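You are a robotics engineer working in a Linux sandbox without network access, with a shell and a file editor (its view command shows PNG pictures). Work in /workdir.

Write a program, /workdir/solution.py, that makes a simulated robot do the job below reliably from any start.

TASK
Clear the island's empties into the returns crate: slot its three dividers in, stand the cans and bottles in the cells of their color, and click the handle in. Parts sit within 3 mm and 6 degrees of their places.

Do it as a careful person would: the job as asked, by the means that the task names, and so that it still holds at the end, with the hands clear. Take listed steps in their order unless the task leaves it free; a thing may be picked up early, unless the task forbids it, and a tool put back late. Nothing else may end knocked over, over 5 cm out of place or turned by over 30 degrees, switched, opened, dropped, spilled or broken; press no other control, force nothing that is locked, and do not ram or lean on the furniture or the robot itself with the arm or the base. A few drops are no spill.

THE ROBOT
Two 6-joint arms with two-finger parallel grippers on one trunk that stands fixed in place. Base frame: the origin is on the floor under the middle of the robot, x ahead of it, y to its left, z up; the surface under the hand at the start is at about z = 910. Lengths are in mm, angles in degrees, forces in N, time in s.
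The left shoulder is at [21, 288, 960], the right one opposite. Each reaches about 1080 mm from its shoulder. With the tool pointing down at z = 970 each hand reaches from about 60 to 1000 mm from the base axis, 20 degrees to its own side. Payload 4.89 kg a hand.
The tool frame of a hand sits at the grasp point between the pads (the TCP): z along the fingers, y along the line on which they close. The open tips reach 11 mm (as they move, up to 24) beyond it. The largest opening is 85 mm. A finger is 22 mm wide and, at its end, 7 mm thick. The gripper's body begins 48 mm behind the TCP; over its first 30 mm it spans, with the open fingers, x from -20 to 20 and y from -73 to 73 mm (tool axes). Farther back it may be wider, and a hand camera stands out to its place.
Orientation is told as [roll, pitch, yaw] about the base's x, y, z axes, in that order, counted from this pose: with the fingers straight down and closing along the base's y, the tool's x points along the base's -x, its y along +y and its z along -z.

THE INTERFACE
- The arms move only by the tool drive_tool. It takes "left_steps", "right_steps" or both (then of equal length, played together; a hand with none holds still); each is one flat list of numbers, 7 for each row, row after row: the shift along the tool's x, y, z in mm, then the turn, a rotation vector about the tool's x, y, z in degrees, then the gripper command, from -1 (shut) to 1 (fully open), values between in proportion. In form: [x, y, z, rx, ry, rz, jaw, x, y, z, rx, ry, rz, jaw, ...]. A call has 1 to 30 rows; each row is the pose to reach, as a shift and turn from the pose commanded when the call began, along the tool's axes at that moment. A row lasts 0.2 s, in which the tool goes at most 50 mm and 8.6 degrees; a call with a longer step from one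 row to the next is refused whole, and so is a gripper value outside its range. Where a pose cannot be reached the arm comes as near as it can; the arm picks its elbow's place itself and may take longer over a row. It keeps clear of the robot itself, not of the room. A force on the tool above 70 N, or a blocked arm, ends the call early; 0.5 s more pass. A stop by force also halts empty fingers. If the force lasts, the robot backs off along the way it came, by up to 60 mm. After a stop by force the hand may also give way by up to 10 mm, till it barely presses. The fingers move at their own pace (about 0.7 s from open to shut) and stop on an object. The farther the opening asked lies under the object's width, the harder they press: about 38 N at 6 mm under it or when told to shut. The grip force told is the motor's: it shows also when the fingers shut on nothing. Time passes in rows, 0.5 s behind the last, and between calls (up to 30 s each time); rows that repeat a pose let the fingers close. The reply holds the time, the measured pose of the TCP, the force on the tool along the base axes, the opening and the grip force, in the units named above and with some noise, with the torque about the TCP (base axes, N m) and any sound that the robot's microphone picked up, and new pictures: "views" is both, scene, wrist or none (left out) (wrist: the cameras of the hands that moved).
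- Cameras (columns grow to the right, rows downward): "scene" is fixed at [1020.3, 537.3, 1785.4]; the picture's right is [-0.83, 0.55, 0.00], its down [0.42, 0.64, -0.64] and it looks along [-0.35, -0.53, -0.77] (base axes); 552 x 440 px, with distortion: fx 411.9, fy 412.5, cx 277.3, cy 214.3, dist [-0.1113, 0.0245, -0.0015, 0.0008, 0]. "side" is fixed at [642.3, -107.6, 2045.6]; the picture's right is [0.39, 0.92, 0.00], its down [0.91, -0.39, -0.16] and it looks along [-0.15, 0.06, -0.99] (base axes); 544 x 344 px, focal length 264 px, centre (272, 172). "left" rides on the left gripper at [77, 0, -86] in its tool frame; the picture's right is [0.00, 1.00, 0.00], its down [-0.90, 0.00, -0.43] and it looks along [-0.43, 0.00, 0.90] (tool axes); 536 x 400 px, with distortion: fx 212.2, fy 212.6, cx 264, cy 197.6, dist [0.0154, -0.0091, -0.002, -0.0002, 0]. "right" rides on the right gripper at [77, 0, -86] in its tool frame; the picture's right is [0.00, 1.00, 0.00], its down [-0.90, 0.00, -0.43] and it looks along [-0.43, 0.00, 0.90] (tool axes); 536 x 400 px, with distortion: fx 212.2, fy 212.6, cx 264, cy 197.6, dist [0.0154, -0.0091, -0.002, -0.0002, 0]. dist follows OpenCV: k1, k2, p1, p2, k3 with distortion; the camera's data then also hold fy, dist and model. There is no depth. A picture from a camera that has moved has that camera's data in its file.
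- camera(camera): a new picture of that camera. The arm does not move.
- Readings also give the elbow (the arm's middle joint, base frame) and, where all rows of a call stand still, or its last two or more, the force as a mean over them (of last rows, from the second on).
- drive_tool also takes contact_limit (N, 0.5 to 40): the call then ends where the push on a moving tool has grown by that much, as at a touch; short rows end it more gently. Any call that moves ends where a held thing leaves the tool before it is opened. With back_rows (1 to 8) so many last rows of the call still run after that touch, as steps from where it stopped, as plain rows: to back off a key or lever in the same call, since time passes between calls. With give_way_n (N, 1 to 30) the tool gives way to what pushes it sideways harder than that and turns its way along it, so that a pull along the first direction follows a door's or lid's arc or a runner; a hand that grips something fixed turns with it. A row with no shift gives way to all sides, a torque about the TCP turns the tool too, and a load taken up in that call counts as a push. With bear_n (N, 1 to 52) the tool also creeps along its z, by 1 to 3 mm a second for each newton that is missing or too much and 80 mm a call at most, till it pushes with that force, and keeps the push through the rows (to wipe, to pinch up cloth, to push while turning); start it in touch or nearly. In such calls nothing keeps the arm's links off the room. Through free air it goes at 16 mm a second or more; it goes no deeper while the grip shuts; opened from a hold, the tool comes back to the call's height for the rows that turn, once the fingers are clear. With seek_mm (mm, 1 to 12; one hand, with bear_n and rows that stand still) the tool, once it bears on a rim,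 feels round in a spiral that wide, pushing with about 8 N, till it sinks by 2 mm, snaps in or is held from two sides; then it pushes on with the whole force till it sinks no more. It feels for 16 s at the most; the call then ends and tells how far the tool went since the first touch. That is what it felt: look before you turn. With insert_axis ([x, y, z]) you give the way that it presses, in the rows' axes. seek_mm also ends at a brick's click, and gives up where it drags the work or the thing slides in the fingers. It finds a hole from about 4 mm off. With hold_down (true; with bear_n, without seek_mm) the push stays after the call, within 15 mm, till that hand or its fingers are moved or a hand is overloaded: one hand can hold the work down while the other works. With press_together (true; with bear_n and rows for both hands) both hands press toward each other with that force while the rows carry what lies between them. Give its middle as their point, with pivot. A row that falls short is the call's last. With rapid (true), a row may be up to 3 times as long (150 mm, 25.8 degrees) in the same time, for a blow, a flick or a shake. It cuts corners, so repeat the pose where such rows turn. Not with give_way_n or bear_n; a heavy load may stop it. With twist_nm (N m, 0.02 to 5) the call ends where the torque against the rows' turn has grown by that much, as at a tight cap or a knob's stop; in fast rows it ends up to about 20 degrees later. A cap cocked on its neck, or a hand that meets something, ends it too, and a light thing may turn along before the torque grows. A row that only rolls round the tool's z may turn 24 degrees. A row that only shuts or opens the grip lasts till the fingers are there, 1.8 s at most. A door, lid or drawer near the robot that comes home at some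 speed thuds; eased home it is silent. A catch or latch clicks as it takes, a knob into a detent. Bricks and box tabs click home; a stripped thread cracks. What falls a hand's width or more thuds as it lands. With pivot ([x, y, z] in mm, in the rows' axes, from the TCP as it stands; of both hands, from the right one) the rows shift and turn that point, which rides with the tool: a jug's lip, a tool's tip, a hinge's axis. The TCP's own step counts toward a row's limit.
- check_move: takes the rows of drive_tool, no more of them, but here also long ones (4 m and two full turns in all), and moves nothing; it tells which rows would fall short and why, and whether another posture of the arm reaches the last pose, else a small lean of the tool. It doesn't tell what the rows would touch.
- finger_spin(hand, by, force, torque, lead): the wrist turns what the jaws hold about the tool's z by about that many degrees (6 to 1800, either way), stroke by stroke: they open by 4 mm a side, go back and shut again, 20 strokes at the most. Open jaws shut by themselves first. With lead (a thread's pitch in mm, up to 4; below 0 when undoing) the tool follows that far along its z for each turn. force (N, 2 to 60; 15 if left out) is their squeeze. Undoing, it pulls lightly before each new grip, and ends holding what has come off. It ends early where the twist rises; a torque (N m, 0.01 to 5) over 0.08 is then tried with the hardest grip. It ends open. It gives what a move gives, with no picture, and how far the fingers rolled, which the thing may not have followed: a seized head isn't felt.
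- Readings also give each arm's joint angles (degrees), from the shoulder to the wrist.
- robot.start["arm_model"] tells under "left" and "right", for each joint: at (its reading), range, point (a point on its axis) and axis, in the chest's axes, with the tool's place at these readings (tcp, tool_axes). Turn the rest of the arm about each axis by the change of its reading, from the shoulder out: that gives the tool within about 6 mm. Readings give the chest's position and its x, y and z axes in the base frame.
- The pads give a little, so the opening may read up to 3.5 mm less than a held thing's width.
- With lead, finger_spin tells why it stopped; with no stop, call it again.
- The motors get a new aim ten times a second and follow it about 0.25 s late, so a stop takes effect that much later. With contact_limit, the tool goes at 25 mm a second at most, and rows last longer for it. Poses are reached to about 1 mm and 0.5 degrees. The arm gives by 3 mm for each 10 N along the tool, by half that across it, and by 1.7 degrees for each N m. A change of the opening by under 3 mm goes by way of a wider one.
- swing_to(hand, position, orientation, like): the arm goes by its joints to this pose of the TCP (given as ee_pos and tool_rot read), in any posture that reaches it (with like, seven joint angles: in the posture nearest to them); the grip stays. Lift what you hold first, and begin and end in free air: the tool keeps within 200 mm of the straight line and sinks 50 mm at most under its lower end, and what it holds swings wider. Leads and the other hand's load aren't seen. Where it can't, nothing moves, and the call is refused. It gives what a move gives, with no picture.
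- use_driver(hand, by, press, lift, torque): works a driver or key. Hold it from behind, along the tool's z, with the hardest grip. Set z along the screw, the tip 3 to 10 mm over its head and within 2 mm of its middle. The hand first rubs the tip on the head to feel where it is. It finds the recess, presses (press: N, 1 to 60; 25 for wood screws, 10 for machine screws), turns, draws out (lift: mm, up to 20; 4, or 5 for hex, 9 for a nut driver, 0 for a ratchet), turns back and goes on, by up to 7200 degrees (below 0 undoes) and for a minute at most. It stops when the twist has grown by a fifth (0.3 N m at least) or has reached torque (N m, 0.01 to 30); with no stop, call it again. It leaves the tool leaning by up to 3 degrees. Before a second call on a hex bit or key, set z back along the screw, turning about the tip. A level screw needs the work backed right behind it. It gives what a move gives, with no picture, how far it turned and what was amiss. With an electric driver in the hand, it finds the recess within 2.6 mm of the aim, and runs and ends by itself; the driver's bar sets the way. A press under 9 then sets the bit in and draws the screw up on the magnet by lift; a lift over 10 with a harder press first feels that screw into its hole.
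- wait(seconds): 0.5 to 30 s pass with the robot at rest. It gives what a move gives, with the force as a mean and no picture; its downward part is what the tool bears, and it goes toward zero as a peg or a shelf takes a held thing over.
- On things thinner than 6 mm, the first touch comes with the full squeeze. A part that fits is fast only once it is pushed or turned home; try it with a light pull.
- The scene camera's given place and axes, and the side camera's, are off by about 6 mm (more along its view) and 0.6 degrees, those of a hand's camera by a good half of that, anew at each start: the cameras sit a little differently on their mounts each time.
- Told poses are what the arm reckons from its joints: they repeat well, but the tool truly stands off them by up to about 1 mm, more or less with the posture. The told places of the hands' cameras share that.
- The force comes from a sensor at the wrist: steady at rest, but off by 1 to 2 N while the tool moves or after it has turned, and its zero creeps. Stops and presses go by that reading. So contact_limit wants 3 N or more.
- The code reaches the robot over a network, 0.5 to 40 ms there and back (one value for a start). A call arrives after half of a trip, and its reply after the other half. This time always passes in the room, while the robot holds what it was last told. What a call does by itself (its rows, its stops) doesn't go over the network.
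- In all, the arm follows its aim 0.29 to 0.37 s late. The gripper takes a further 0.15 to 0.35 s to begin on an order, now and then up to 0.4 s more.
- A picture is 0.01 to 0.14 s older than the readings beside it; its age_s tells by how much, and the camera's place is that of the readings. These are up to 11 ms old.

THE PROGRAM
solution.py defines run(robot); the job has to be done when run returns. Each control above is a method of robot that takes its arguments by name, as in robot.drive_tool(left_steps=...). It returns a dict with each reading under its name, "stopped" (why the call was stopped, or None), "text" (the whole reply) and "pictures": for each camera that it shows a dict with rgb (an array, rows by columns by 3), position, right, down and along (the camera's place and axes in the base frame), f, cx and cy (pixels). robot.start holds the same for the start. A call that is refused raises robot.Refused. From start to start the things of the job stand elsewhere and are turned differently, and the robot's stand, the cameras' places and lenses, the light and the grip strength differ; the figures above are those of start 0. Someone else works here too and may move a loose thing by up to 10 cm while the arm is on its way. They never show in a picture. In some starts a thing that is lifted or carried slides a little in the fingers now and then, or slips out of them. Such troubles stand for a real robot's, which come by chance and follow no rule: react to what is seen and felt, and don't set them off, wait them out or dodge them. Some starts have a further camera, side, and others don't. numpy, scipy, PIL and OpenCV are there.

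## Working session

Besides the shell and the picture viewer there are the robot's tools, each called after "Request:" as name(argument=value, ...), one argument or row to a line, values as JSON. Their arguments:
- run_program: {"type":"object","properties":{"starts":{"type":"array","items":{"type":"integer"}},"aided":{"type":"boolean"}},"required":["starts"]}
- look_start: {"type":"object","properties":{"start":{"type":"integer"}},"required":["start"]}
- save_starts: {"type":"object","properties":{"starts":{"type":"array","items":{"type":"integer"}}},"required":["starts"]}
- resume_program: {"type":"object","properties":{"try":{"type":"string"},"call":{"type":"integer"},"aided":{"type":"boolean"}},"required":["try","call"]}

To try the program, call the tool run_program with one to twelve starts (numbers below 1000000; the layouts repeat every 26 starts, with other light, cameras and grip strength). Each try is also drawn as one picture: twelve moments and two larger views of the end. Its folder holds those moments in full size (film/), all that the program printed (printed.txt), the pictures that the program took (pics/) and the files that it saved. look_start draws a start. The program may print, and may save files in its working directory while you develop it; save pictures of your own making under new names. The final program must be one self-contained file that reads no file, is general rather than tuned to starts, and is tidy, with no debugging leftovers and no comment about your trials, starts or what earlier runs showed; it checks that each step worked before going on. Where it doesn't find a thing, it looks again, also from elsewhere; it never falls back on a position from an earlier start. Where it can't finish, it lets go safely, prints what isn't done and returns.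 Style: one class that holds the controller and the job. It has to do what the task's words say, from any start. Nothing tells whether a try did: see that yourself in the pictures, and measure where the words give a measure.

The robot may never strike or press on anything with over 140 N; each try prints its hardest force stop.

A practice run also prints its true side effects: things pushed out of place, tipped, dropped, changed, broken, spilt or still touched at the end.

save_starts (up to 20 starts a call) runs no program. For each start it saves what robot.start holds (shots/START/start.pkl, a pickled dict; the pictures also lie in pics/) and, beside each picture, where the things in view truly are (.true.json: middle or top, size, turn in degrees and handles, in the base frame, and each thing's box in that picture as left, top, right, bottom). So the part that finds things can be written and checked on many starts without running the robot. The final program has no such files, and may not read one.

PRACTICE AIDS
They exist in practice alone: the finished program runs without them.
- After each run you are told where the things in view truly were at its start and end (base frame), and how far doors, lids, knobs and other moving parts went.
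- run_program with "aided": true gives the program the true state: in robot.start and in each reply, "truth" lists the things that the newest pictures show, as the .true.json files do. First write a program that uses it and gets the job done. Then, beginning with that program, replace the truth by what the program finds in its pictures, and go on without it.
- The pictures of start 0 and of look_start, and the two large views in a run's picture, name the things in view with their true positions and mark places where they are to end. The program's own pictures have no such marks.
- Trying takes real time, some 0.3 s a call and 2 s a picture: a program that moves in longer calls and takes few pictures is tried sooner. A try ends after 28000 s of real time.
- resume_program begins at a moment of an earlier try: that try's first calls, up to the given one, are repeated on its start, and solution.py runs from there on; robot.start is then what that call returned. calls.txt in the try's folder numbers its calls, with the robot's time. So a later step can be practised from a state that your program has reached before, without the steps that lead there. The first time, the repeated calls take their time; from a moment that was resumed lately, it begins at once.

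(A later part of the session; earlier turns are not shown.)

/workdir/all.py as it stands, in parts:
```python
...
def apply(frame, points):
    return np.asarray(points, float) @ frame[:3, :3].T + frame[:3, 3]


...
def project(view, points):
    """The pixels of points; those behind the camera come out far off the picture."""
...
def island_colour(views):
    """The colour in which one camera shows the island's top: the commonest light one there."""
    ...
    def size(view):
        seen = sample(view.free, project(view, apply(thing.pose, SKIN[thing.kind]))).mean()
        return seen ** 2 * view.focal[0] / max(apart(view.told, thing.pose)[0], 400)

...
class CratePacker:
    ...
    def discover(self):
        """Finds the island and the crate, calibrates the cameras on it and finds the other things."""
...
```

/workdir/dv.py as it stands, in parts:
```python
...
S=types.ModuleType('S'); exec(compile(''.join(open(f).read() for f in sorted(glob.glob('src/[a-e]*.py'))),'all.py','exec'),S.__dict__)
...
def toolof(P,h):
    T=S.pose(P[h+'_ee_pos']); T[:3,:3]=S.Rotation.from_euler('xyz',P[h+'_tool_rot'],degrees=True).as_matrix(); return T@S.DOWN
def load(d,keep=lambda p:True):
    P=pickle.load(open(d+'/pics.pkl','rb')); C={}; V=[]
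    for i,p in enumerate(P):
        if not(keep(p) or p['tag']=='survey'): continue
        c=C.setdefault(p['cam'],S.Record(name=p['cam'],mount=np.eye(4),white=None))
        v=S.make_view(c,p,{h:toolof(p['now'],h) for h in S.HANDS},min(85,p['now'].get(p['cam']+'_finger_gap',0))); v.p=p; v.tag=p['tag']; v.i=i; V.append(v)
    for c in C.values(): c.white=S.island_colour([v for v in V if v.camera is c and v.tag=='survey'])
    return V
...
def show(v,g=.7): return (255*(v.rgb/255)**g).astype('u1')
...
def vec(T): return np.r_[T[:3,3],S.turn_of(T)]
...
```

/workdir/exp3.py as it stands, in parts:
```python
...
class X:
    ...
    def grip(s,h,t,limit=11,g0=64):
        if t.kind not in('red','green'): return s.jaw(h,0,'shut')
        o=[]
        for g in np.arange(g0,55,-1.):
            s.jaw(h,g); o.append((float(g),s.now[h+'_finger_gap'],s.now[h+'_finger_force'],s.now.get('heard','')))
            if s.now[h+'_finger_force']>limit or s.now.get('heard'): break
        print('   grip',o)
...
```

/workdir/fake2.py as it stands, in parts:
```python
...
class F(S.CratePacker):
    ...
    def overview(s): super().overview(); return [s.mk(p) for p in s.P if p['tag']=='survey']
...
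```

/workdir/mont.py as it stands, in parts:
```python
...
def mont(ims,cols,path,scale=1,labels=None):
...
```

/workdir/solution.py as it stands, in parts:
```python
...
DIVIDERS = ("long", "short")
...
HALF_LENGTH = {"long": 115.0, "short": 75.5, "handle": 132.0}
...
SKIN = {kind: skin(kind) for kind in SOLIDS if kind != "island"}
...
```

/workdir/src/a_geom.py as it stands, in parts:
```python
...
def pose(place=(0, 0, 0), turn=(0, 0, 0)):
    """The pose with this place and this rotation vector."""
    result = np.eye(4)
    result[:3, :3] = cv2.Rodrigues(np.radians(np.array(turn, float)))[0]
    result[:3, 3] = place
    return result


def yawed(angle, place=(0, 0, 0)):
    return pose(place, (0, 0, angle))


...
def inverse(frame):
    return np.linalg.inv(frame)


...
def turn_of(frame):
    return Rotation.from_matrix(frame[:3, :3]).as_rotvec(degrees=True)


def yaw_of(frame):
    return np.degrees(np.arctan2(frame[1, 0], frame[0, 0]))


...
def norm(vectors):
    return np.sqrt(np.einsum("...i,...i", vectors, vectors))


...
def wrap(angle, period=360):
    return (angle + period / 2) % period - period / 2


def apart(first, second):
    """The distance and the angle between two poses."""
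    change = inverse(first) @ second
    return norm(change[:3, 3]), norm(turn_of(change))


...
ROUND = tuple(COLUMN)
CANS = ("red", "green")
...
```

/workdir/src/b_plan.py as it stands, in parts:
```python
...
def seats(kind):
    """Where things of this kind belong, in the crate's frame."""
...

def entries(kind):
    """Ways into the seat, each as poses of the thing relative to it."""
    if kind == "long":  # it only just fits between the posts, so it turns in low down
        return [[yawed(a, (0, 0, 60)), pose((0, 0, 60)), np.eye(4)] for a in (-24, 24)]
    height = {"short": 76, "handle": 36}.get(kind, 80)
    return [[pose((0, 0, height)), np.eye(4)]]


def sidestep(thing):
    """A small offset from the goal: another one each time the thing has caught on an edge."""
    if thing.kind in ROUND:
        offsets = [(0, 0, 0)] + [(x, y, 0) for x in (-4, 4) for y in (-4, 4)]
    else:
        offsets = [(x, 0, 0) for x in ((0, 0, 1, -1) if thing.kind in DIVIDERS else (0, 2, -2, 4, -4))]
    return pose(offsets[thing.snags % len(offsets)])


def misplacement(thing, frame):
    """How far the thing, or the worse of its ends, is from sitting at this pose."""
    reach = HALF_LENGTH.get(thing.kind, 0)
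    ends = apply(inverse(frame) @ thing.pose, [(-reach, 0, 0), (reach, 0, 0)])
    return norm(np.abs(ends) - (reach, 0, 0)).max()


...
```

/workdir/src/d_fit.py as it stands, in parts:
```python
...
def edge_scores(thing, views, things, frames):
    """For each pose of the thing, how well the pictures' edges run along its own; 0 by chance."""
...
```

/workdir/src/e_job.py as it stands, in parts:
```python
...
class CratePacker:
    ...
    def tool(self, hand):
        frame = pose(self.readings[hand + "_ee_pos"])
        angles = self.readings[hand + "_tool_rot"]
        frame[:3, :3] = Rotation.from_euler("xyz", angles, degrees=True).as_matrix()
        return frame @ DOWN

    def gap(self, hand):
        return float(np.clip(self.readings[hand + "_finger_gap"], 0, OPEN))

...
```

```bash
cd /workdir && sed -i '/thing.debug = matches, errors/d' src/d_fit.py && cat > exp5.py <<'EOF'


import pickle,time,traceback
np.set_printoptions(suppress=True,precision=1,linewidth=200)
KIND={'returns crate':'crate','long divider':'long','short divider':'short','handle bar':'handle','empty water bottle':'bottle','soda can':'can','slotted block':'block'}
_mv=make_view
def make_view(camera,picture,tools,gap):
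    v=_mv(camera,picture,tools,gap); v.picture=picture; return v
class X(CratePacker):
    pics=[]; tag='survey'; cur=None; truth=[]
    def say(s,*a): print(f"t{s.readings['t']:.0f}",*a)
    def drive(s,h,poses,**k):
        st=super().drive(h,poses,**k); r=s.readings
        if st or r.get('heard') or 'leant' in r['text'] or 'out of reach' in r['text']:
            s.say(f"   {h[0]} {s.tag} EVENT",st and ('touch' if 'as much as was asked' in st else st[:90]),r.get('heard'),'LEANT'*('leant' in r['text']),'REACH'*('out of reach' in r['text']),'err',s.tool(h)[:3,3]-poses[-1][:3,3],'at',s.tool(h)[:3,3],'F',r[h+'_ft_force'],'gap',r[h+'_finger_gap'],r[h+'_finger_force'])
        return st
    def snap(s,c):
        v=super().snap(c); p=dict(v.picture); s.truth=s.readings.get('truth') or []
        p.update(cam=c,truth=s.truth,tag=s.tag,now={k:x for k,x in s.readings.items() if k not in('pictures','truth','text')},mount=v.camera.mount,
            cur=s.cur and ([i for i,t in enumerate(s.things) if t is s.cur]+[None])[0],hold=s.hold and s.hold.pose,world=[(t.kind,t.pose,t.seat) for t in s.things])
        s.pics.append(p); v.n=len(s.pics)-1; return v
    def off(s,th):
        C=[t for t in s.truth if KIND.get(t['name'])==('can' if th.kind in CANS else th.kind)]
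        if not C: return ''
        t=min(C,key=lambda t:norm(t['centre']-th.pose[:3,3])); c=np.array(t['centre'])
        if th.kind in('crate','block'): c[2]=910
        new=yawed(t['yaw'] if th.kind not in ROUND else yaw_of(th.pose),c)
        if th.kind!='crate' and abs(wrap(yaw_of(new)-yaw_of(th.pose)))>90: new=new@yawed(180)
        d=inverse(th.pose)@new; bad=norm(d[:3,3])>2.6 or t['tilt']>2
        return f"{th.kind} off {d[:3,3]} {yaw_of(d):.1f} tilt {t['tilt']}"+' !!!!'*bool(bad)
    def score(s,th,v): return '%.2f #%d'%(edge_scores(th,[v],s.things,th.pose[None])[0],v.n)
    def calibrate(s,h,V):
        s.tag='cal'; s.cur=s.crate; r=super().calibrate(h,V); m=s.cameras[h].mount; s.say('cal',h,m[:3,3],turn_of(m),s.off(s.crate),[s.score(s.crate,v) for v in r]); return r
    def take_stock(s,V):
        super().take_stock(V); s.say('stock',[(t.kind,*t.pose[:2,3].round().astype(int).tolist()) for t in s.things])
        s.pics[-1]['clutter']=np.float16(s.things[-1].solids[0].distances)
    def look_again(s): s.tag='again'; super().look_again()
    def measure(s,th,v):
        b=th.pose; ok=super().measure(th,v); s.say('  ',s.tag,ok,s.score(th,v),'moved %.1f'%apart(b,th.pose)[0],s.off(th)); return ok
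    def inspect(s,t,h): s.tag='inspect'; s.cur=t; super().inspect(t,h)
    def take(s,p):
        s.say('TAKE',p.thing.kind,p.hand,'tilt',round(np.degrees(np.arcsin(p.grip.pose[0,2]))),'x %.0f'%p.grip.pose[0,3],'cant',p.grip.cant,'cost %.0f'%p.cost,'seat',hasattr(p,'place') and p.place.goal.seat,'cpu %.0f'%time.process_time()); s.tag='near'; s.cur=p.thing; super().take(p); s.tag='hover'
    def close_on(s,h,k,w):
        ok=super().close_on(h,k,w); s.tag='shut'; s.say('   grip',s.gap(h),s.readings[h+'_finger_force'],ok); return ok
    def check_hold(s,v):
        th=s.hold.thing; b=th.pose; h=s.hold.hand
        try: super().check_hold(v)
        finally: s.say('   hover',s.gap(h),s.readings[h+'_finger_force'],s.score(th,v),'slid %.1f'%apart(b,th.pose)[0],s.off(th))
    def check_crate(s,V):
        b=s.crate.pose; ok=super().check_crate(V); s.say('   crate',ok,s.score(s.crate,V[0]),'moved %.1f'%apart(b,s.crate.pose)[0],s.off(s.crate)); return ok
    def click_in(s,h):
        s.tag='click'; ok=super().click_in(h); s.say('   click',ok,s.readings[h+'_ft_force']); return ok
    def check_seated(s,t,h,g):
        s.tag='done'
        try: super().check_seated(t,h,g)
        finally: s.say('   DONE',t.seat,'mis %.1f'%misplacement(t,s.crate.pose@seats(t.kind)[g]),s.off(t))
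def run(robot):
    x=X(robot)
    try: x.run()
    except Exception as e: print('EXC',traceback.format_exc())
    finally: pickle.dump(x.pics,open('pics.pkl','wb')); print('END t',x.readings['t'],'cpu %.0f'%time.process_time(),'\n'*3000)
EOF
cat > mk.sh <<'EOF'
#!/bin/sh
# mk.sh [x]: assemble solution.py (x: with logging)
cat src/a_geom.py src/b_plan.py src/c_view.py src/d_fit.py src/d_look.py src/e_job.py > solution.py
[ -n "$1" ] && cat exp5.py >> solution.py
python3 -c "import ast;ast.parse(open('solution.py').read())"
EOF
chmod +x mk.sh; ./mk.sh x; df -h /workdir | tail -1; du -sh runs
```

```text
/dev/vda        252G  3.2G   78G   4% /
1.7G	runs
```

Request:
run_program(
  starts=[0,1],
  aided=true,
)

```text
start 0: the program ran to its end; ended at 761 s after 249 calls; force stops 0; side effects: none; picture: runs/010_start0/film.png
truly, at the start (base frame, mm): returns crate middle [690.0, 106.0, 1018.0], turned 102.0 degrees; long divider middle [653.0, -218.0, 949.0], turned 90.0 degrees; short divider middle [723.0, -218.0, 949.0], turned 90.0 degrees; short divider middle [688.0, -218.0, 949.0], turned 90.0 degrees; soda can middle [980.0, -23.0, 971.0], turned 147.0 degrees; soda can middle [795.0, 376.0, 971.0], turned -28.0 degrees; soda can middle [541.0, -110.0, 971.0], turned -143.0 degrees; soda can middle [663.0, 414.0, 971.0], turned 107.0 degrees; empty water bottle middle [332.0, -117.0, 1010.0], turned -22.0 degrees; empty water bottle middle [553.0, -232.0, 1010.0], turned -110.0 degrees; handle bar middle [755.0, -219.0, 927.0], turned 90.0 degrees; bottle cap middle [553.0, -232.0, 1108.0], turned -110.0 degrees; bottle cap middle [332.0, -117.0, 1108.0], turned -22.0 degrees; apple middle [511.0, 91.0, 944.0], turned 120.0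 degrees; chip bag middle [505.0, 275.0, 945.0]; slotted block middle [699.0, -218.0, 922.0], turned 90.0 degrees
truly, at the end (base frame, mm): returns crate middle [690.0, 106.0, 1018.0], turned 102.0 degrees; long divider middle [690.0, 105.0, 950.0], turned -78.0 degrees; short divider middle [698.0, 67.0, 950.0], turned -168.0 degrees; short divider middle [682.0, 144.0, 950.0], turned 12.0 degrees; soda can middle [745.0, 35.0, 980.0], turned -172.0 degrees; soda can middle [669.0, 20.0, 980.0], turned -76.0 degrees; soda can middle [651.0, 98.0, 980.0], turned 93.0 degrees; soda can middle [729.0, 114.0, 980.0], turned -46.0 degrees; empty water bottle middle [714.0, 190.0, 1019.0], turned 96.0 degrees; empty water bottle middle [636.0, 174.0, 1019.0], turned 22.0 degrees; handle bar middle [690.0, 106.0, 1116.0], turned 102.0 degrees; bottle cap middle [636.0, 174.0, 1117.0], turned 22.0 degrees
truly, parts that move: tongs arm turns from 0 (shut) to 8 (open) degrees: -0 at the start, -0 to -0 on the way, -0 at the end

start 1: the program ran to its end; ended at 255 s after 93 calls; force stops 0; side effects: none; picture: runs/010_start1/film.png
truly, at the start (base frame, mm): returns crate middle [625.0, 184.0, 1018.0], turned 93.0 degrees; long divider middle [629.0, -133.0, 949.0], turned 79.0 degrees; short divider middle [697.0, -146.0, 949.0], turned 79.0 degrees; short divider middle [663.0, -139.0, 949.0], turned 79.0 degrees; soda can middle [832.0, -135.0, 971.0], turned -70.0 degrees; soda can middle [827.0, 311.0, 971.0], turned -96.0 degrees; soda can middle [402.0, -5.0, 971.0], turned 123.0 degrees; soda can middle [619.0, 408.0, 971.0], turned -122.0 degrees; empty water bottle middle [290.0, 27.0, 1010.0], turned -97.0 degrees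; empty water bottle middle [511.0, -49.0, 1010.0], turned -2.0 degrees; handle bar middle [781.0, 110.0, 919.0], turned 99.0 degrees; bottle cap middle [511.0, -49.0, 1108.0], turned -2.0 degrees; bottle cap middle [290.0, 27.0, 1108.0], turned -97.0 degrees; apple middle [461.0, 191.0, 944.0], turned 120.0 degrees; chip bag middle [455.0, 375.0, 945.0]; slotted block middle [674.0, -142.0, 922.0], turned 79.0 degrees
truly, at the end (base frame, mm): returns crate middle [625.0, 184.0, 1018.0], turned 92.0 degrees; long divider middle [625.0, 184.0, 950.0], turned 92.0 degrees; short divider middle [697.0, -146.0, 949.0], turned 79.0 degrees; short divider middle [664.0, -139.0, 949.0], turned 79.0 degrees; soda can middle [832.0, -135.0, 971.0], turned -70.0 degrees; soda can middle [827.0, 311.0, 971.0], turned -96.0 degrees; soda can middle [402.0, -5.0, 971.0], turned 123.0 degrees; soda can middle [619.0, 408.0, 971.0], turned -122.0 degrees; empty water bottle middle [290.0, 27.0, 1010.0], turned -97.0 degrees; empty water bottle middle [511.0, -49.0, 1010.0], turned -2.0 degrees; handle bar middle [781.0, 110.0, 919.0], turned 99.0 degrees; bottle cap middle [290.0, 27.0, 1108.0], turned -97.0 degrees; bottle cap middle [511.0, -49.0, 1108.0], turned -2.0 degrees
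```

```bash
cd /workdir; grep -av '^$' runs/010_start0/printed.txt | cut -c1-210; echo; grep -av '^$' runs/010_start1/printed.txt | cut -c1-260
```

```text
t59 cal left [-0.7  0.7  5. ] [ 0.2 -0.2  0. ] crate off [0.  0.5 0. ] 0.2 tilt 0 ['0.00 #8', '0.00 #9', '0.00 #10', '0.00 #11']
t100 cal right [-1.8 -1.  -5.9] [-0.  -0.1  0.3] crate off [ 0.3 -0.1  0. ] 0.1 tilt 0 ['0.00 #12', '0.00 #13', '0.00 #14', '0.00 #15']
t100 stock [('island', 215, -500), ('crate', 690, 106), ('block', 698, -219), ('long', 652, -219), ('short', 722, -219), ('short', 687, -219), ('red', 794, 375), ('red', 981, -24), ('green', 541, -111), ('green
t137    inspect True 0.61 #16 moved 0.2 long off [ 0.7 -0.9  0. ] 0.2 tilt 0
t137 TAKE long right tilt -10 x 1 cant 0 cost 14 seat 0 cpu 38
t151    near True 0.63 #17 moved 0.2 long off [ 0.8 -0.7  0. ] 0.1 tilt 0
t158    grip 4.8 35.2 True
t172    hover 4.8 35.3 0.27 #18 slid 0.0 long off [ 1.  -0.8 -0.2] -0.2 tilt 0
t172    crate True 0.69 #18 moved 0.4 crate off [-0.1 -0.3  0. ] 0.1 tilt 0
t191    crate True 0.73 #19 moved 0.7 crate off [ 0.6 -0.2  0. ] 0.2 tilt 0
t191    DONE 0 mis 0.0 long off [-0.4 -0.   0. ] 0.2 tilt 0
t200    inspect True 0.74 #20 moved 0.4 short off [ 0.9 -1.   0. ] 0.2 tilt 0
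t200 TAKE short right tilt 0 x -42 cant 0 cost 17 seat 1 cpu 48
t209    near True 0.70 #21 moved 0.2 short off [ 0.8 -0.9  0. ] 0.1 tilt 0
t215    grip 4.8 35.5 True
t224    hover 4.8 34.8 0.34 #22 slid 0.0 short off [-0.4 -0.1  0.2] -0.1 tilt 0
t224    crate True 0.66 #22 moved 0.2 crate off [0.6 0.  0. ] 0.2 tilt 0
t242    crate True 0.60 #23 moved 0.0 crate off [ 0.6 -0.   0. ] 0.1 tilt 0
t242    DONE 1 mis 0.0 short off [-0.  0.  0.] 0.1 tilt 0
t249    inspect True 0.74 #24 moved 0.2 short off [ 0.6 -0.9  0. ] 0.1 tilt 0
t249 TAKE short right tilt 0 x -42 cant 0 cost 12 seat 0 cpu 52
t259    near True 0.76 #25 moved 0.1 short off [ 0.5 -1.   0. ] 0.2 tilt 0
t265    grip 4.8 34.5 True
t274    hover 4.8 35.1 0.34 #26 slid 0.0 short off [-0.2  0.9  0.5] 0.4 tilt 0
t274    crate True 0.67 #26 moved 0.3 crate off [0.3 0.1 0. ] 0.2 tilt 0
t294    crate True 0.64 #27 moved 0.3 crate off [ 0.3 -0.2  0. ] 0.1 tilt 0
t294    DONE 0 mis 0.0 short off [-0. -0.  0.] 0.1 tilt 0
t307    inspect True 0.78 #28 moved 0.5 green off [0.1 0.1 0. ] 0.0 tilt 0
t307 TAKE green left tilt 0 x 0 cant 0 cost 2 seat 0 cpu 59
t313    near True 0.79 #29 moved 0.4 green off [-0.2 -0.   0. ] 0.0 tilt 0
t323    grip 63.6 8.9 True
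t335    hover 63.6 8.5 0.63 #30 slid 0.0 green off [0.3 0.  0.3] -0.0 tilt 0
t335    crate True 0.69 #30 moved 0.8 crate off [-0.1  0.4  0. ] 0.1 tilt 0
t345    crate True 0.67 #31 moved 0.1 crate off [-0.   0.3  0. ] 0.1 tilt 0
t345    DONE 0 mis 1.0 green off [0.5 0.6 0. ] -0.0 tilt 0
t352    inspect True 0.75 #32 moved 0.8 green off [0.1 0.  0. ] 0.0 tilt 0
t352 TAKE green left tilt 0 x 0 cant 0 cost 3 seat 1 cpu 63
t358    near True 0.71 #33 moved 0.2 green off [ 0.1 -0.2  0. ] 0.0 tilt 0
t366    grip 64.0 12.7 True
t374    hover 64.0 12.0 0.67 #34 slid 0.0 green off [ 0.1 -0.4 -0.1] 0.0 tilt 0
t374    crate True 0.68 #34 moved 0.3 crate off [-0.1  0.6  0. ] 0.2 tilt 0
t386    crate True 0.66 #35 moved 0.5 crate off [-0.5  0.4  0. ] 0.1 tilt 0
t386    DONE 1 mis 0.1 green off [-0.3  0.6  0. ] 0.0 tilt 0
t398    inspect True 0.80 #36 moved 1.8 red off [-0.5 -0.7  0. ] 0.0 tilt 0
t398 TAKE red left tilt 30 x 0 cant 0 cost 15 seat 1 cpu 75
t410    near True 0.64 #37 moved 0.2 red off [-0.6 -0.4  0. ] 0.0 tilt 0
t420    grip 64.0 7.5 True
t430    hover 63.6 8.2 0.43 #38 slid 0.0 red off [ 0.5  0.5 -0.1] 0.0 tilt 1
t430    crate True 0.39 #38 moved 1.1 crate off [0.5 0.8 0. ] 0.2 tilt 0
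t441    crate True 0.46 #39 moved 0.2 crate off [0.4 0.6 0. ] 0.1 tilt 0
t441    DONE 1 mis 0.7 red off [ 0.  -0.2  0. ] 0.0 tilt 0
t464    inspect True 0.79 #40 moved 1.3 red off [-0.5 -0.2  0. ] 0.0 tilt 0
t464 TAKE red left tilt -60 x 0 cant 0 cost 40 seat None cpu 104
t497    near True 0.84 #41 moved 0.3 red off [-0.1 -0.2  0. ] 0.0 tilt 0
t507    grip 63.6 8.4 True
t525    hover 63.6 8.4 0.63 #42 slid 0.0 red off [-0.5  0.6 -0.1] -0.0 tilt 0
t544    inspect True 0.82 #43 moved 1.1 red off [ 0.  -0.5  0. ] 0.0 tilt 0
t544 TAKE red left tilt 15 x 0 cant 0 cost 30 seat 0 cpu 118
t556    near True 0.83 #44 moved 0.5 red off [ 0.5 -0.4  0. ] 0.0 tilt 0
t565    grip 64.0 11.3 True
t578    hover 64.0 11.2 0.56 #45 slid 0.0 red off [0.8 0.2 0.4] 0.0 tilt 0
t578    crate True 0.50 #45 moved 0.2 crate off [0.3 0.4 0. ] 0.1 tilt 0
t589    crate True 0.56 #46 moved 0.7 crate off [ 0.1 -0.3  0. ] 0.2 tilt 0
t589    DONE 0 mis 1.1 red off [-0.7  0.4  0. ] 0.0 tilt 0
t605    inspect True 0.65 #47 moved 0.4 bottle off [ 0.4 -0.1  0. ] 0.0 tilt 0
t605 TAKE bottle left tilt -15 x 2 cant 0 cost 2 seat 0 cpu 142
t623    near True 0.74 #48 moved 0.3 bottle off [ 0.1 -0.2  0. ] 0.0 tilt 0
t630    grip 30.0 37.6 True
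t645    hover 30.0 37.7 0.46 #49 slid 0.0 bottle off [-0.8 -0.   0.7] -0.0 tilt 0
t645    crate True 0.63 #49 moved 0.6 crate off [-0.1  0.3  0. ] 0.1 tilt 0
t656    crate True 0.60 #50 moved 0.6 crate off [0.5 0.6 0. ] 0.1 tilt 0
t656    DONE 0 mis 1.5 bottle off [ 0.2 -0.3  0. ] 0.0 tilt 0
t663    inspect True 0.59 #51 moved 1.3 bottle off [-0.3 -0.8  0. ] 0.0 tilt 0
t663 TAKE bottle left tilt -15 x 2 cant 0 cost 2 seat 1 cpu 150
t668    near True 0.62 #52 moved 0.3 bottle off [-0.2 -0.5  0. ] 0.0 tilt 0
t675    grip 30.0 37.9 True
t689    hover 30.0 37.3 0.51 #53 slid 0.0 bottle off [ 0.7  0.4 -0.3] 0.0 tilt 0
t689    crate True 0.61 #53 moved 0.5 crate off [0.1 0.3 0. ] 0.2 tilt 0
t700    crate True 0.56 #54 moved 0.4 crate off [-0.2  0.1  0. ] 0.2 tilt 0
t700    DONE 1 mis 1.2 bottle off [-0.6  0.2  0. ] 0.0 tilt 0
t711    inspect True 0.66 #55 moved 1.0 handle off [0.1 0.4 0. ] 0.1 tilt 0
t711 TAKE handle right tilt -30 x 10 cant 0 cost 14 seat 0 cpu 154
t720    near True 0.65 #56 moved 0.7 handle off [ 0.5 -0.1  0. ] -0.3 tilt 0
t727    grip 12.0 37.4 True
t735    hover 12.0 38.0 0.49 #57 slid 0.0 handle off [-0.7 -0.1 -0.2] -0.6 tilt 0
t735    crate True 0.54 #57 moved 1.1 crate off [ 0.3 -0.8  0. ] 0.2 tilt 0
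t742    r click EVENT None snap   err [ 1.2 -0.5  6.6] at [ 692.5   95.2 1135.9] F [3.9, 0.3, 12.7] gap 12.0 37.7
t745    click True [0.4, -0.1, -1.7]
t756    crate True 0.63 #58 moved 0.5 crate off [ 0.6 -0.4  0. ] 0.1 tilt 0
t756    DONE 0 mis 0.0 handle off [ 0.6 -0.4  0. ] 0.1 tilt 0
The crate is packed.
END t 760.5 cpu 157 

t50 cal left [-2.   0.2 -4. ] [-0.1 -0.  -0.2] crate off [ 0.4 -0.9  0. ] 0.4 tilt 0 ['0.00 #8', '0.00 #9', '0.00 #10', '0.00 #11']
t83 cal right [-3.2  0.7 -3. ] [ 0.2  0.2 -0. ] crate off [-0.6 -0.6  0. ] 0.4 tilt 0 ['0.00 #12', '0.00 #13', '0.00 #14', '0.00 #15']
t83 stock [('island', 165, -400), ('crate', 624, 185), ('block', 673, -141), ('long', 628, -131), ('short', 662, -139), ('short', 697, -146), ('red', 826, 310), ('red', 832, -135), ('green', 401, -4), ('green', 619, 407), ('bottle', 511, -48), ('bottle', 290, 
t114    inspect True 0.63 #16 moved 0.6 long off [-1.5 -0.3  0. ] 0.4 tilt 0
t114 TAKE long right tilt -10 x 1 cant 0 cost 13 seat 0 cpu 37
t122    near True 0.76 #17 moved 0.1 long off [-1.5 -0.2  0. ] 0.4 tilt 0
t128    grip 4.8 40.2 True
t138    hover 4.8 41.5 0.49 #18 slid 0.0 long off [ 1.5 -0.1  1.2] 0.2 tilt 0
t138    crate True 0.67 #18 moved 0.3 crate off [-0.9 -0.5  0. ] 0.3 tilt 0
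t157    crate True 0.70 #19 moved 0.4 crate off [-0.6 -0.3  0. ] 0.4 tilt 0
t157    DONE 0 mis 0.0 long off [-0.6 -0.3  0. ] -0.6 tilt 0
t174    inspect True 0.76 #20 moved 0.5 short off [ 1.  -0.5  0. ] 0.4 tilt 0
t183    inspect True 0.71 #21 moved 1.3 short off [1.2 0.1 0. ] 0.4 tilt 0
t183 TAKE short left tilt 0 x -42 cant 0 cost 18 seat 1 cpu 56
t192    near True 0.71 #22 moved 0.2 short off [ 0.9 -0.3  0. ] 0.4 tilt 0
t199    grip 4.8 40.7 True
t210    hover 4.8 41.5 0.37 #23 slid 0.0 short off [1.4 1.2 0.3] 0.4 tilt 0
t210    crate True 0.61 #23 moved 1.3 crate off [ 0.5 -1.   0. ] 0.6 tilt 0
t215    l hover EVENT touch None   err [ 0.1 -0.2 40.3] at [ 580.5  220.9 1015.8] F [0.2, -0.3, -0.2] gap 4.8 41.5
Looking again: the short divider doesn't go in.
t226    l hover EVENT touch None   err [ 0.5  0.2 14.8] at [671.4 -98.5 989.3] F [0.0, -0.3, 0.0] gap 4.8 40.8
t255    crate True 0.72 #29 moved 0.8 crate off [-0.  -0.4  0. ] -0.4 tilt 0
t255 stock [('island', 165, -400), ('crate', 625, 184), ('block', 674, -140), ('long', 625, 184), ('short', 677, -134), ('short', 697, -145), ('red', 827, 311), ('red', 832, -134), ('green', 401, -4), ('green', 619, 408), ('bottle', 511, -48), ('bottle', 290, 
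Stopped: there is no way to seat the short divider.
Not done: short divider, green can, red can, bottle, handle.
END t 254.9 cpu 71 
```

View /workdir/runs/010_start1/film.png

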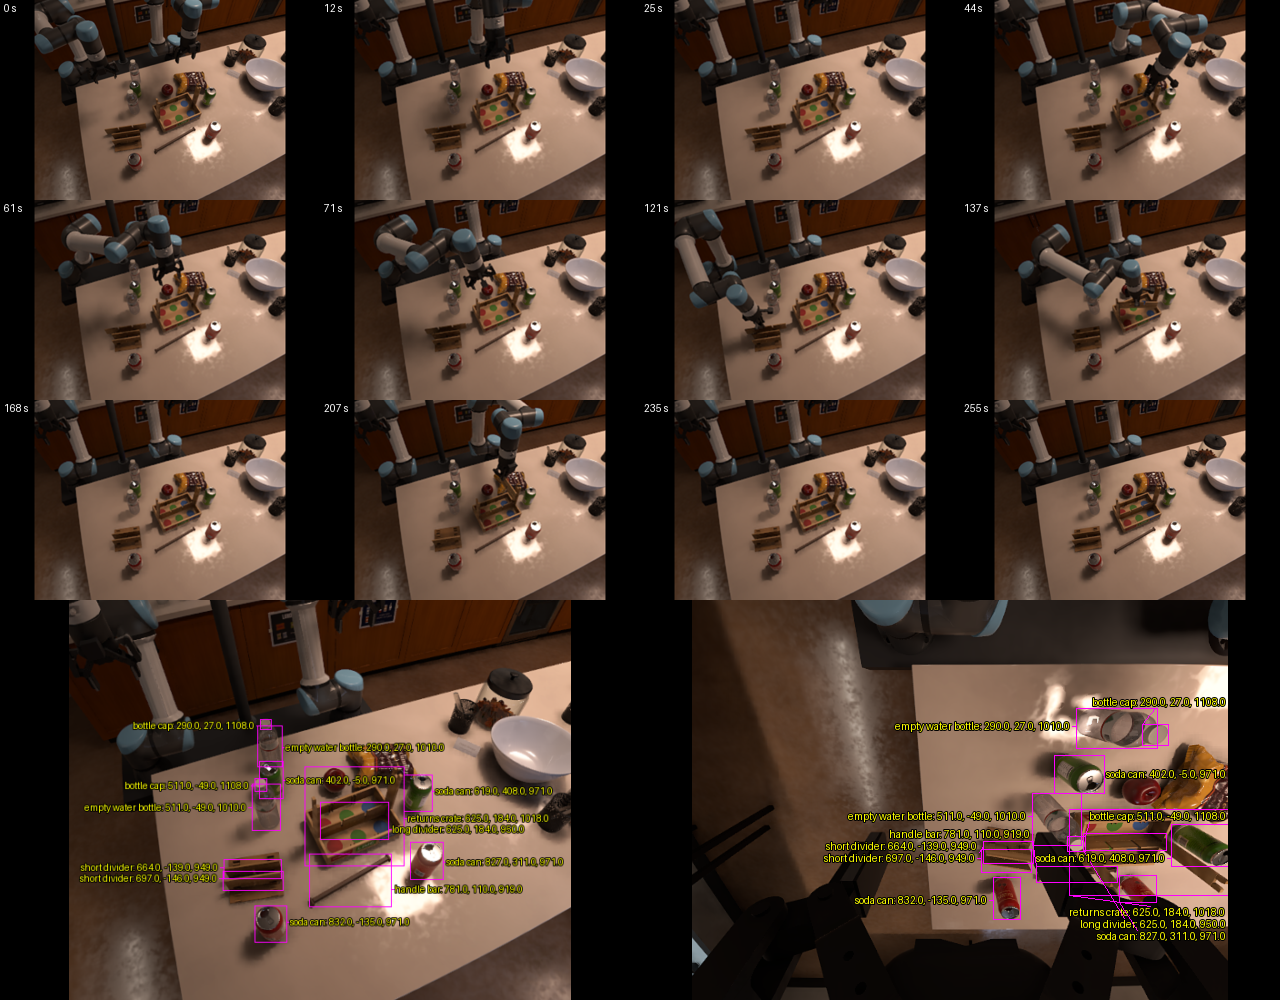

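```bash
cd /workdir; sed -n 60,80p runs/010_start1/calls.txt | cut -c1-250
```

```text
60 189.1 s drive_tool
61 191.5 s drive_tool
62 192.3 s drive_tool
63 193.8 s drive_tool
64 197.2 s drive_tool
65 198.6 s drive_tool
66 200.2 s drive_tool
67 207.3 s drive_tool
68 209.3 s drive_tool
69 210.1 s drive_tool
70 211.9 s drive_tool
71 214.6 s drive_tool
72 216.4 s drive_tool
73 222.1 s drive_tool
74 223.3 s drive_tool
75 225.6 s drive_tool
76 226.8 s drive_tool
77 228.4 s drive_tool
78 233.2 s drive_tool
79 234.8 s drive_tool
80 235.6 s drive_tool
```

```bash
cd /workdir && cat > m9.py <<'EOF'
from dv import *
def load2(d):
    P=pickle.load(open(d+'/pics.pkl','rb')); C={}; V=[]
    for i,p in enumerate(P):
        c=C.setdefault(p['cam'],S.Record(name=p['cam'],mount=np.eye(4),white=None)); c.mount=p['mount']
        v=S.make_view(c,p,{h:toolof(p['now'],h) for h in S.HANDS},min(85,p['now'].get(p['cam']+'_finger_gap',0))); v.p=p; v.tag=p['tag']; v.i=i; V.append(v)
    for c in C.values(): c.white=S.island_colour([v for v in V if v.camera is c and v.tag=='survey'])
    return V
def crop(v,pt,z=6,size=(640,420),g=.6):
    c=S.project(v,np.array([pt],float))[0]; im=(255*(v.p['rgb']/255)**g).astype('u1')
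    M=np.array([[z,0,size[0]/2-z*c[0]],[0,z,size[1]/2-z*c[1]]]); return cv2.warpAffine(im,M,size,flags=cv2.INTER_CUBIC)
EOF
sed -n 2,20p m9.py >> dv.py; cat mont.py; cat > m9.py <<'EOF'
from dv import *
V=load2('runs/010_start0'); U=load2('runs/010_start1')
I=[crop(V[16],(653,-218,949),4),crop(V[20],(700,-218,949),5),crop(V[24],(700,-218,949),5),crop(V[19],(690,106,950),4),crop(V[23],(690,106,950),4),crop(U[19],(625,184,950),4)]
cv2.imwrite('v/a.png',np.vstack([np.hstack(I[k:k+2]) for k in (0,2,4)])[...,::-1])
EOF
python3 m9.py
```

```text
import cv2,numpy as np
def mont(ims,cols,path,scale=1,labels=None):
    ims=[cv2.resize(i,None,fx=scale,fy=scale,interpolation=cv2.INTER_CUBIC if scale>1 else cv2.INTER_AREA) if scale!=1 else i.copy() for i in ims]
    h=max(i.shape[0] for i in ims);w=max(i.shape[1] for i in ims)
    rows=-(-len(ims)//cols)
    M=np.zeros((rows*h,cols*w,3),np.uint8)
    for k,i in enumerate(ims):
        i=np.ascontiguousarray(i)
        if i.ndim==2: i=cv2.cvtColor(i,cv2.COLOR_GRAY2RGB)
        if labels: cv2.putText(i,str(labels[k]),(3,14),0,.5,(255,255,0),1)
        M[k//cols*h:k//cols*h+i.shape[0],k%cols*w:k%cols*w+i.shape[1]]=i
    cv2.imwrite(path,M[...,::-1])
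```

View /workdir/v/a.png

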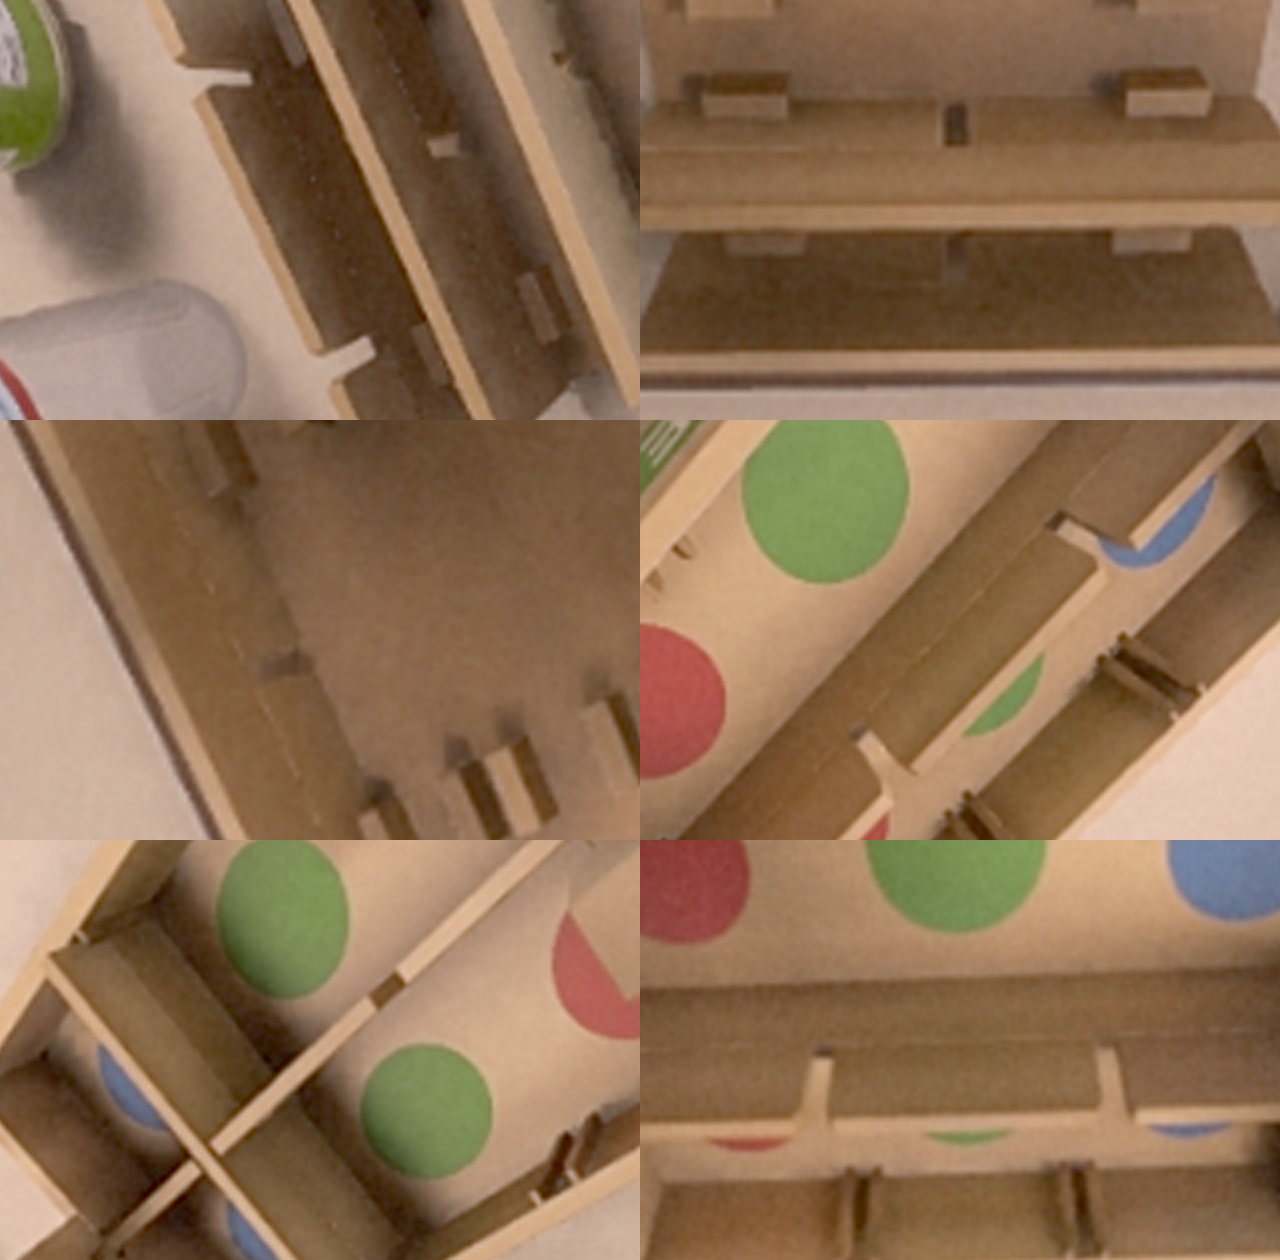

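```bash
cd /workdir && cat > m9.py <<'EOF'
from dv import *
U=load2('runs/010_start1')
for i in (22,23,24,25):
    v=U[i]; print(i,v.tag,v.camera.name,vec(v.tool) if v.tool is not None else '')
    for t in v.p['truth']:
        if t['name'] in('returns crate','long divider','short divider'): print('   ',{k:x for k,x in t.items() if k!='box'})
print([ (k,vec(p)) for k,p,s in U[24].p['world'] if k in('crate','short')])
EOF
python3 m9.py | cut -c1-400
```

```text
22 near left [ 670.3   -99.2  1024.6  -139.24 -113.97   -0.12]
    {'name': 'returns crate', 'centre': [625.0, 184.0, 1018.0], 'size': [248.0, 169.0, 217.0], 'yaw': 93.0, 'tilt': 0, 'foot_top_z': [910.0, 1127.0]}
    {'name': 'long divider', 'centre': [625.0, 184.0, 950.0], 'size': [230.0, 5.0, 62.0], 'yaw': 92.0, 'tilt': 0, 'foot_top_z': [919.0, 981.0]}
    {'name': 'short divider', 'centre': [697.0, -146.0, 949.0], 'size': [151.0, 5.0, 62.0], 'yaw': 79.0, 'tilt': 0, 'foot_top_z': [918.0, 980.0]}
    {'name': 'short divider', 'centre': [663.0, -139.0, 949.0], 'size': [151.0, 5.0, 62.0], 'yaw': 79.0, 'tilt': 0, 'foot_top_z': [918.0, 980.0]}
23 hover left [ 580.7   222.8  1051.1    -4.08  179.85    0.  ]
    {'name': 'returns crate', 'centre': [625.0, 184.0, 1018.0], 'size': [248.0, 169.0, 217.0], 'yaw': 93.0, 'tilt': 0, 'foot_top_z': [910.0, 1127.0]}
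    {'name': 'long divider', 'centre': [625.0, 184.0, 950.0], 'size': [230.0, 5.0, 62.0], 'yaw': 92.0, 'tilt': 0, 'foot_top_z': [919.0, 981.0]}
    {'name': 'short divider', 'centre': [697.0, -146.0, 949.0], 'size': [151.0, 5.0, 62.0], 'yaw': 79.0, 'tilt': 0, 'foot_top_z': [918.0, 980.0]}
    {'name': 'short divider', 'centre': [624.0, 226.0, 1026.0], 'size': [151.0, 5.0, 62.0], 'yaw': -177.0, 'tilt': 0, 'foot_top_z': [995.0, 1057.0]}
24 again left [ 309.3   299.5  1380.      0.31 -179.9     0.31]
    {'name': 'returns crate', 'centre': [625.0, 184.0, 1018.0], 'size': [248.0, 169.0, 217.0], 'yaw': 92.0, 'tilt': 0, 'foot_top_z': [910.0, 1127.0]}
    {'name': 'long divider', 'centre': [625.0, 184.0, 950.0], 'size': [230.0, 5.0, 62.0], 'yaw': 92.0, 'tilt': 0, 'foot_top_z': [919.0, 981.0]}
    {'name': 'short divider', 'centre': [697.0, -146.0, 949.0], 'size': [151.0, 5.0, 62.0], 'yaw': 79.0, 'tilt': 0, 'foot_top_z': [918.0, 980.0]}
    {'name': 'short divider', 'centre': [664.0, -139.0, 949.0], 'size': [151.0, 5.0, 62.0], 'yaw': 79.0, 'tilt': 0, 'foot_top_z': [918.0, 980.0]}
25 again right [ 308.9  -297.6  1380.7     0.16  179.8    -0.  ]
    {'name': 'returns crate', 'centre': [625.0, 184.0, 1018.0], 'size': [248.0, 169.0, 217.0], 'yaw': 92.0, 'tilt': 0, 'foot_top_z': [910.0, 1127.0]}
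    {'name': 'long divider', 'centre': [625.0, 184.0, 950.0], 'size': [230.0, 5.0, 62.0], 'yaw': 92.0, 'tilt': 0, 'foot_top_z': [919.0, 981.0]}
    {'name': 'short divider', 'centre': [697.0, -146.0, 949.0], 'size': [151.0, 5.0, 62.0], 'yaw': 79.0, 'tilt': 0, 'foot_top_z': [918.0, 980.0]}
    {'name': 'short divider', 'centre': [664.0, -139.0, 949.0], 'size': [151.0, 5.0, 62.0], 'yaw': 79.0, 'tilt': 0, 'foot_top_z': [918.0, 980.0]}
[('crate', array([624.04, 183.42, 910.  ,   0.  ,   0.  ,  92.45])), ('short', array([ 662.91, -139.63,  963.8 ,   -0.07,    0.09, -101.6 ])), ('short', array([ 696.84, -147.18,  949.  ,    0.  ,    0.  ,   78.62]))]
```

```bash
cd /workdir && python3 - <<'EOF'
import re
p='src/b_plan.py'; s=open(p).read()
a=s.index('def entries(kind):'); b=s.index('def sidestep')
s=s[:a]+'''def entries(kind):
    """Ways into the seat, each as poses of the thing relative to it.

    A divider only just fits lengthwise: one end goes in first and nudges the crate, then the
    other swings in, that of the long one between the posts and that of a short one past the rim.
    """
    def swung(pivot, shift, turn):
        return pose(np.add(pivot, shift), turn) @ inverse(pose(pivot))

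    if kind == "long":
        return [[yawed(24 * s, (0, 0, 60))]
                + [swung((HALF_LENGTH[kind], 0, 0), (x, 0, z), (0, 0, angle * s))
                   for x, z, angle in ((-3.5, 60, 8), (2, 60, 7), (2, 60, 0), (1, 0, 0))] for s in (-1, 1)]
    if kind == "short":
        return [[swung((HALF_LENGTH[kind] * s, 0, -21), (x * s, 0, z), (0, angle * s, 0))
                 for x, z, angle in ((-3, 75, 8), (-3, 42, 8), (2, 35, 8), (2, 35, 0), (1, 0, 0))]
                for s in (-1, 1)]
    return [[pose((0, 0, 36 if kind == "handle" else 80)), np.eye(4)]]


'''+s[b:]
s=s.replace('''        offsets = [(x, 0, 0) for x in ((0, 0, 1, -1) if thing.kind in DIVIDERS else (0, 2, -2, 4, -4))]''','''        offsets = [(x, 0, 0) for x in ([0] if thing.kind in DIVIDERS else (0, 2, -2, 4, -4))]''')
open(p,'w').write(s)
EOF
cat > m10.py <<'EOF'
from fake2 import *
I=[]
for d in eval(sys.argv[1]):
    f=F(d); V=f.overview()
    for c in f.cameras.values(): c.white=S.island_colour([v for v in V if v.camera is c])
    f.discover(); c=f.things[-1]; H=(c.solids[0].distances<0).sum(2)*10
    im=cv2.applyColorMap(np.uint8(np.clip(H,0,255)),cv2.COLORMAP_JET)[...,::-1].copy(); im[H==0]=255
    im=cv2.resize(im,None,fx=3,fy=3,interpolation=0)
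    for t in f.things[1:-1]:
        for p in S.apply(t.pose,S.SKIN[t.kind]): cv2.circle(im,(int((p[1]+705)*.3),int((p[0]-95)*.3)),0,(0,0,0),-1)
    I+=[im,show([v for v in V if v.camera.name=='scene'][0])]
    pickle.dump([(t.kind,t.pose,t.solids) for t in f.things],open('v/w_%s.pkl'%d.split('start')[1],'wb'))
mont(I,2,'v/a.png')
EOF
OMP_NUM_THREADS=1 timeout 500 python3 m10.py "[RUNS[i] for i in (10,2,16)]"
```

```text
(no output)
```

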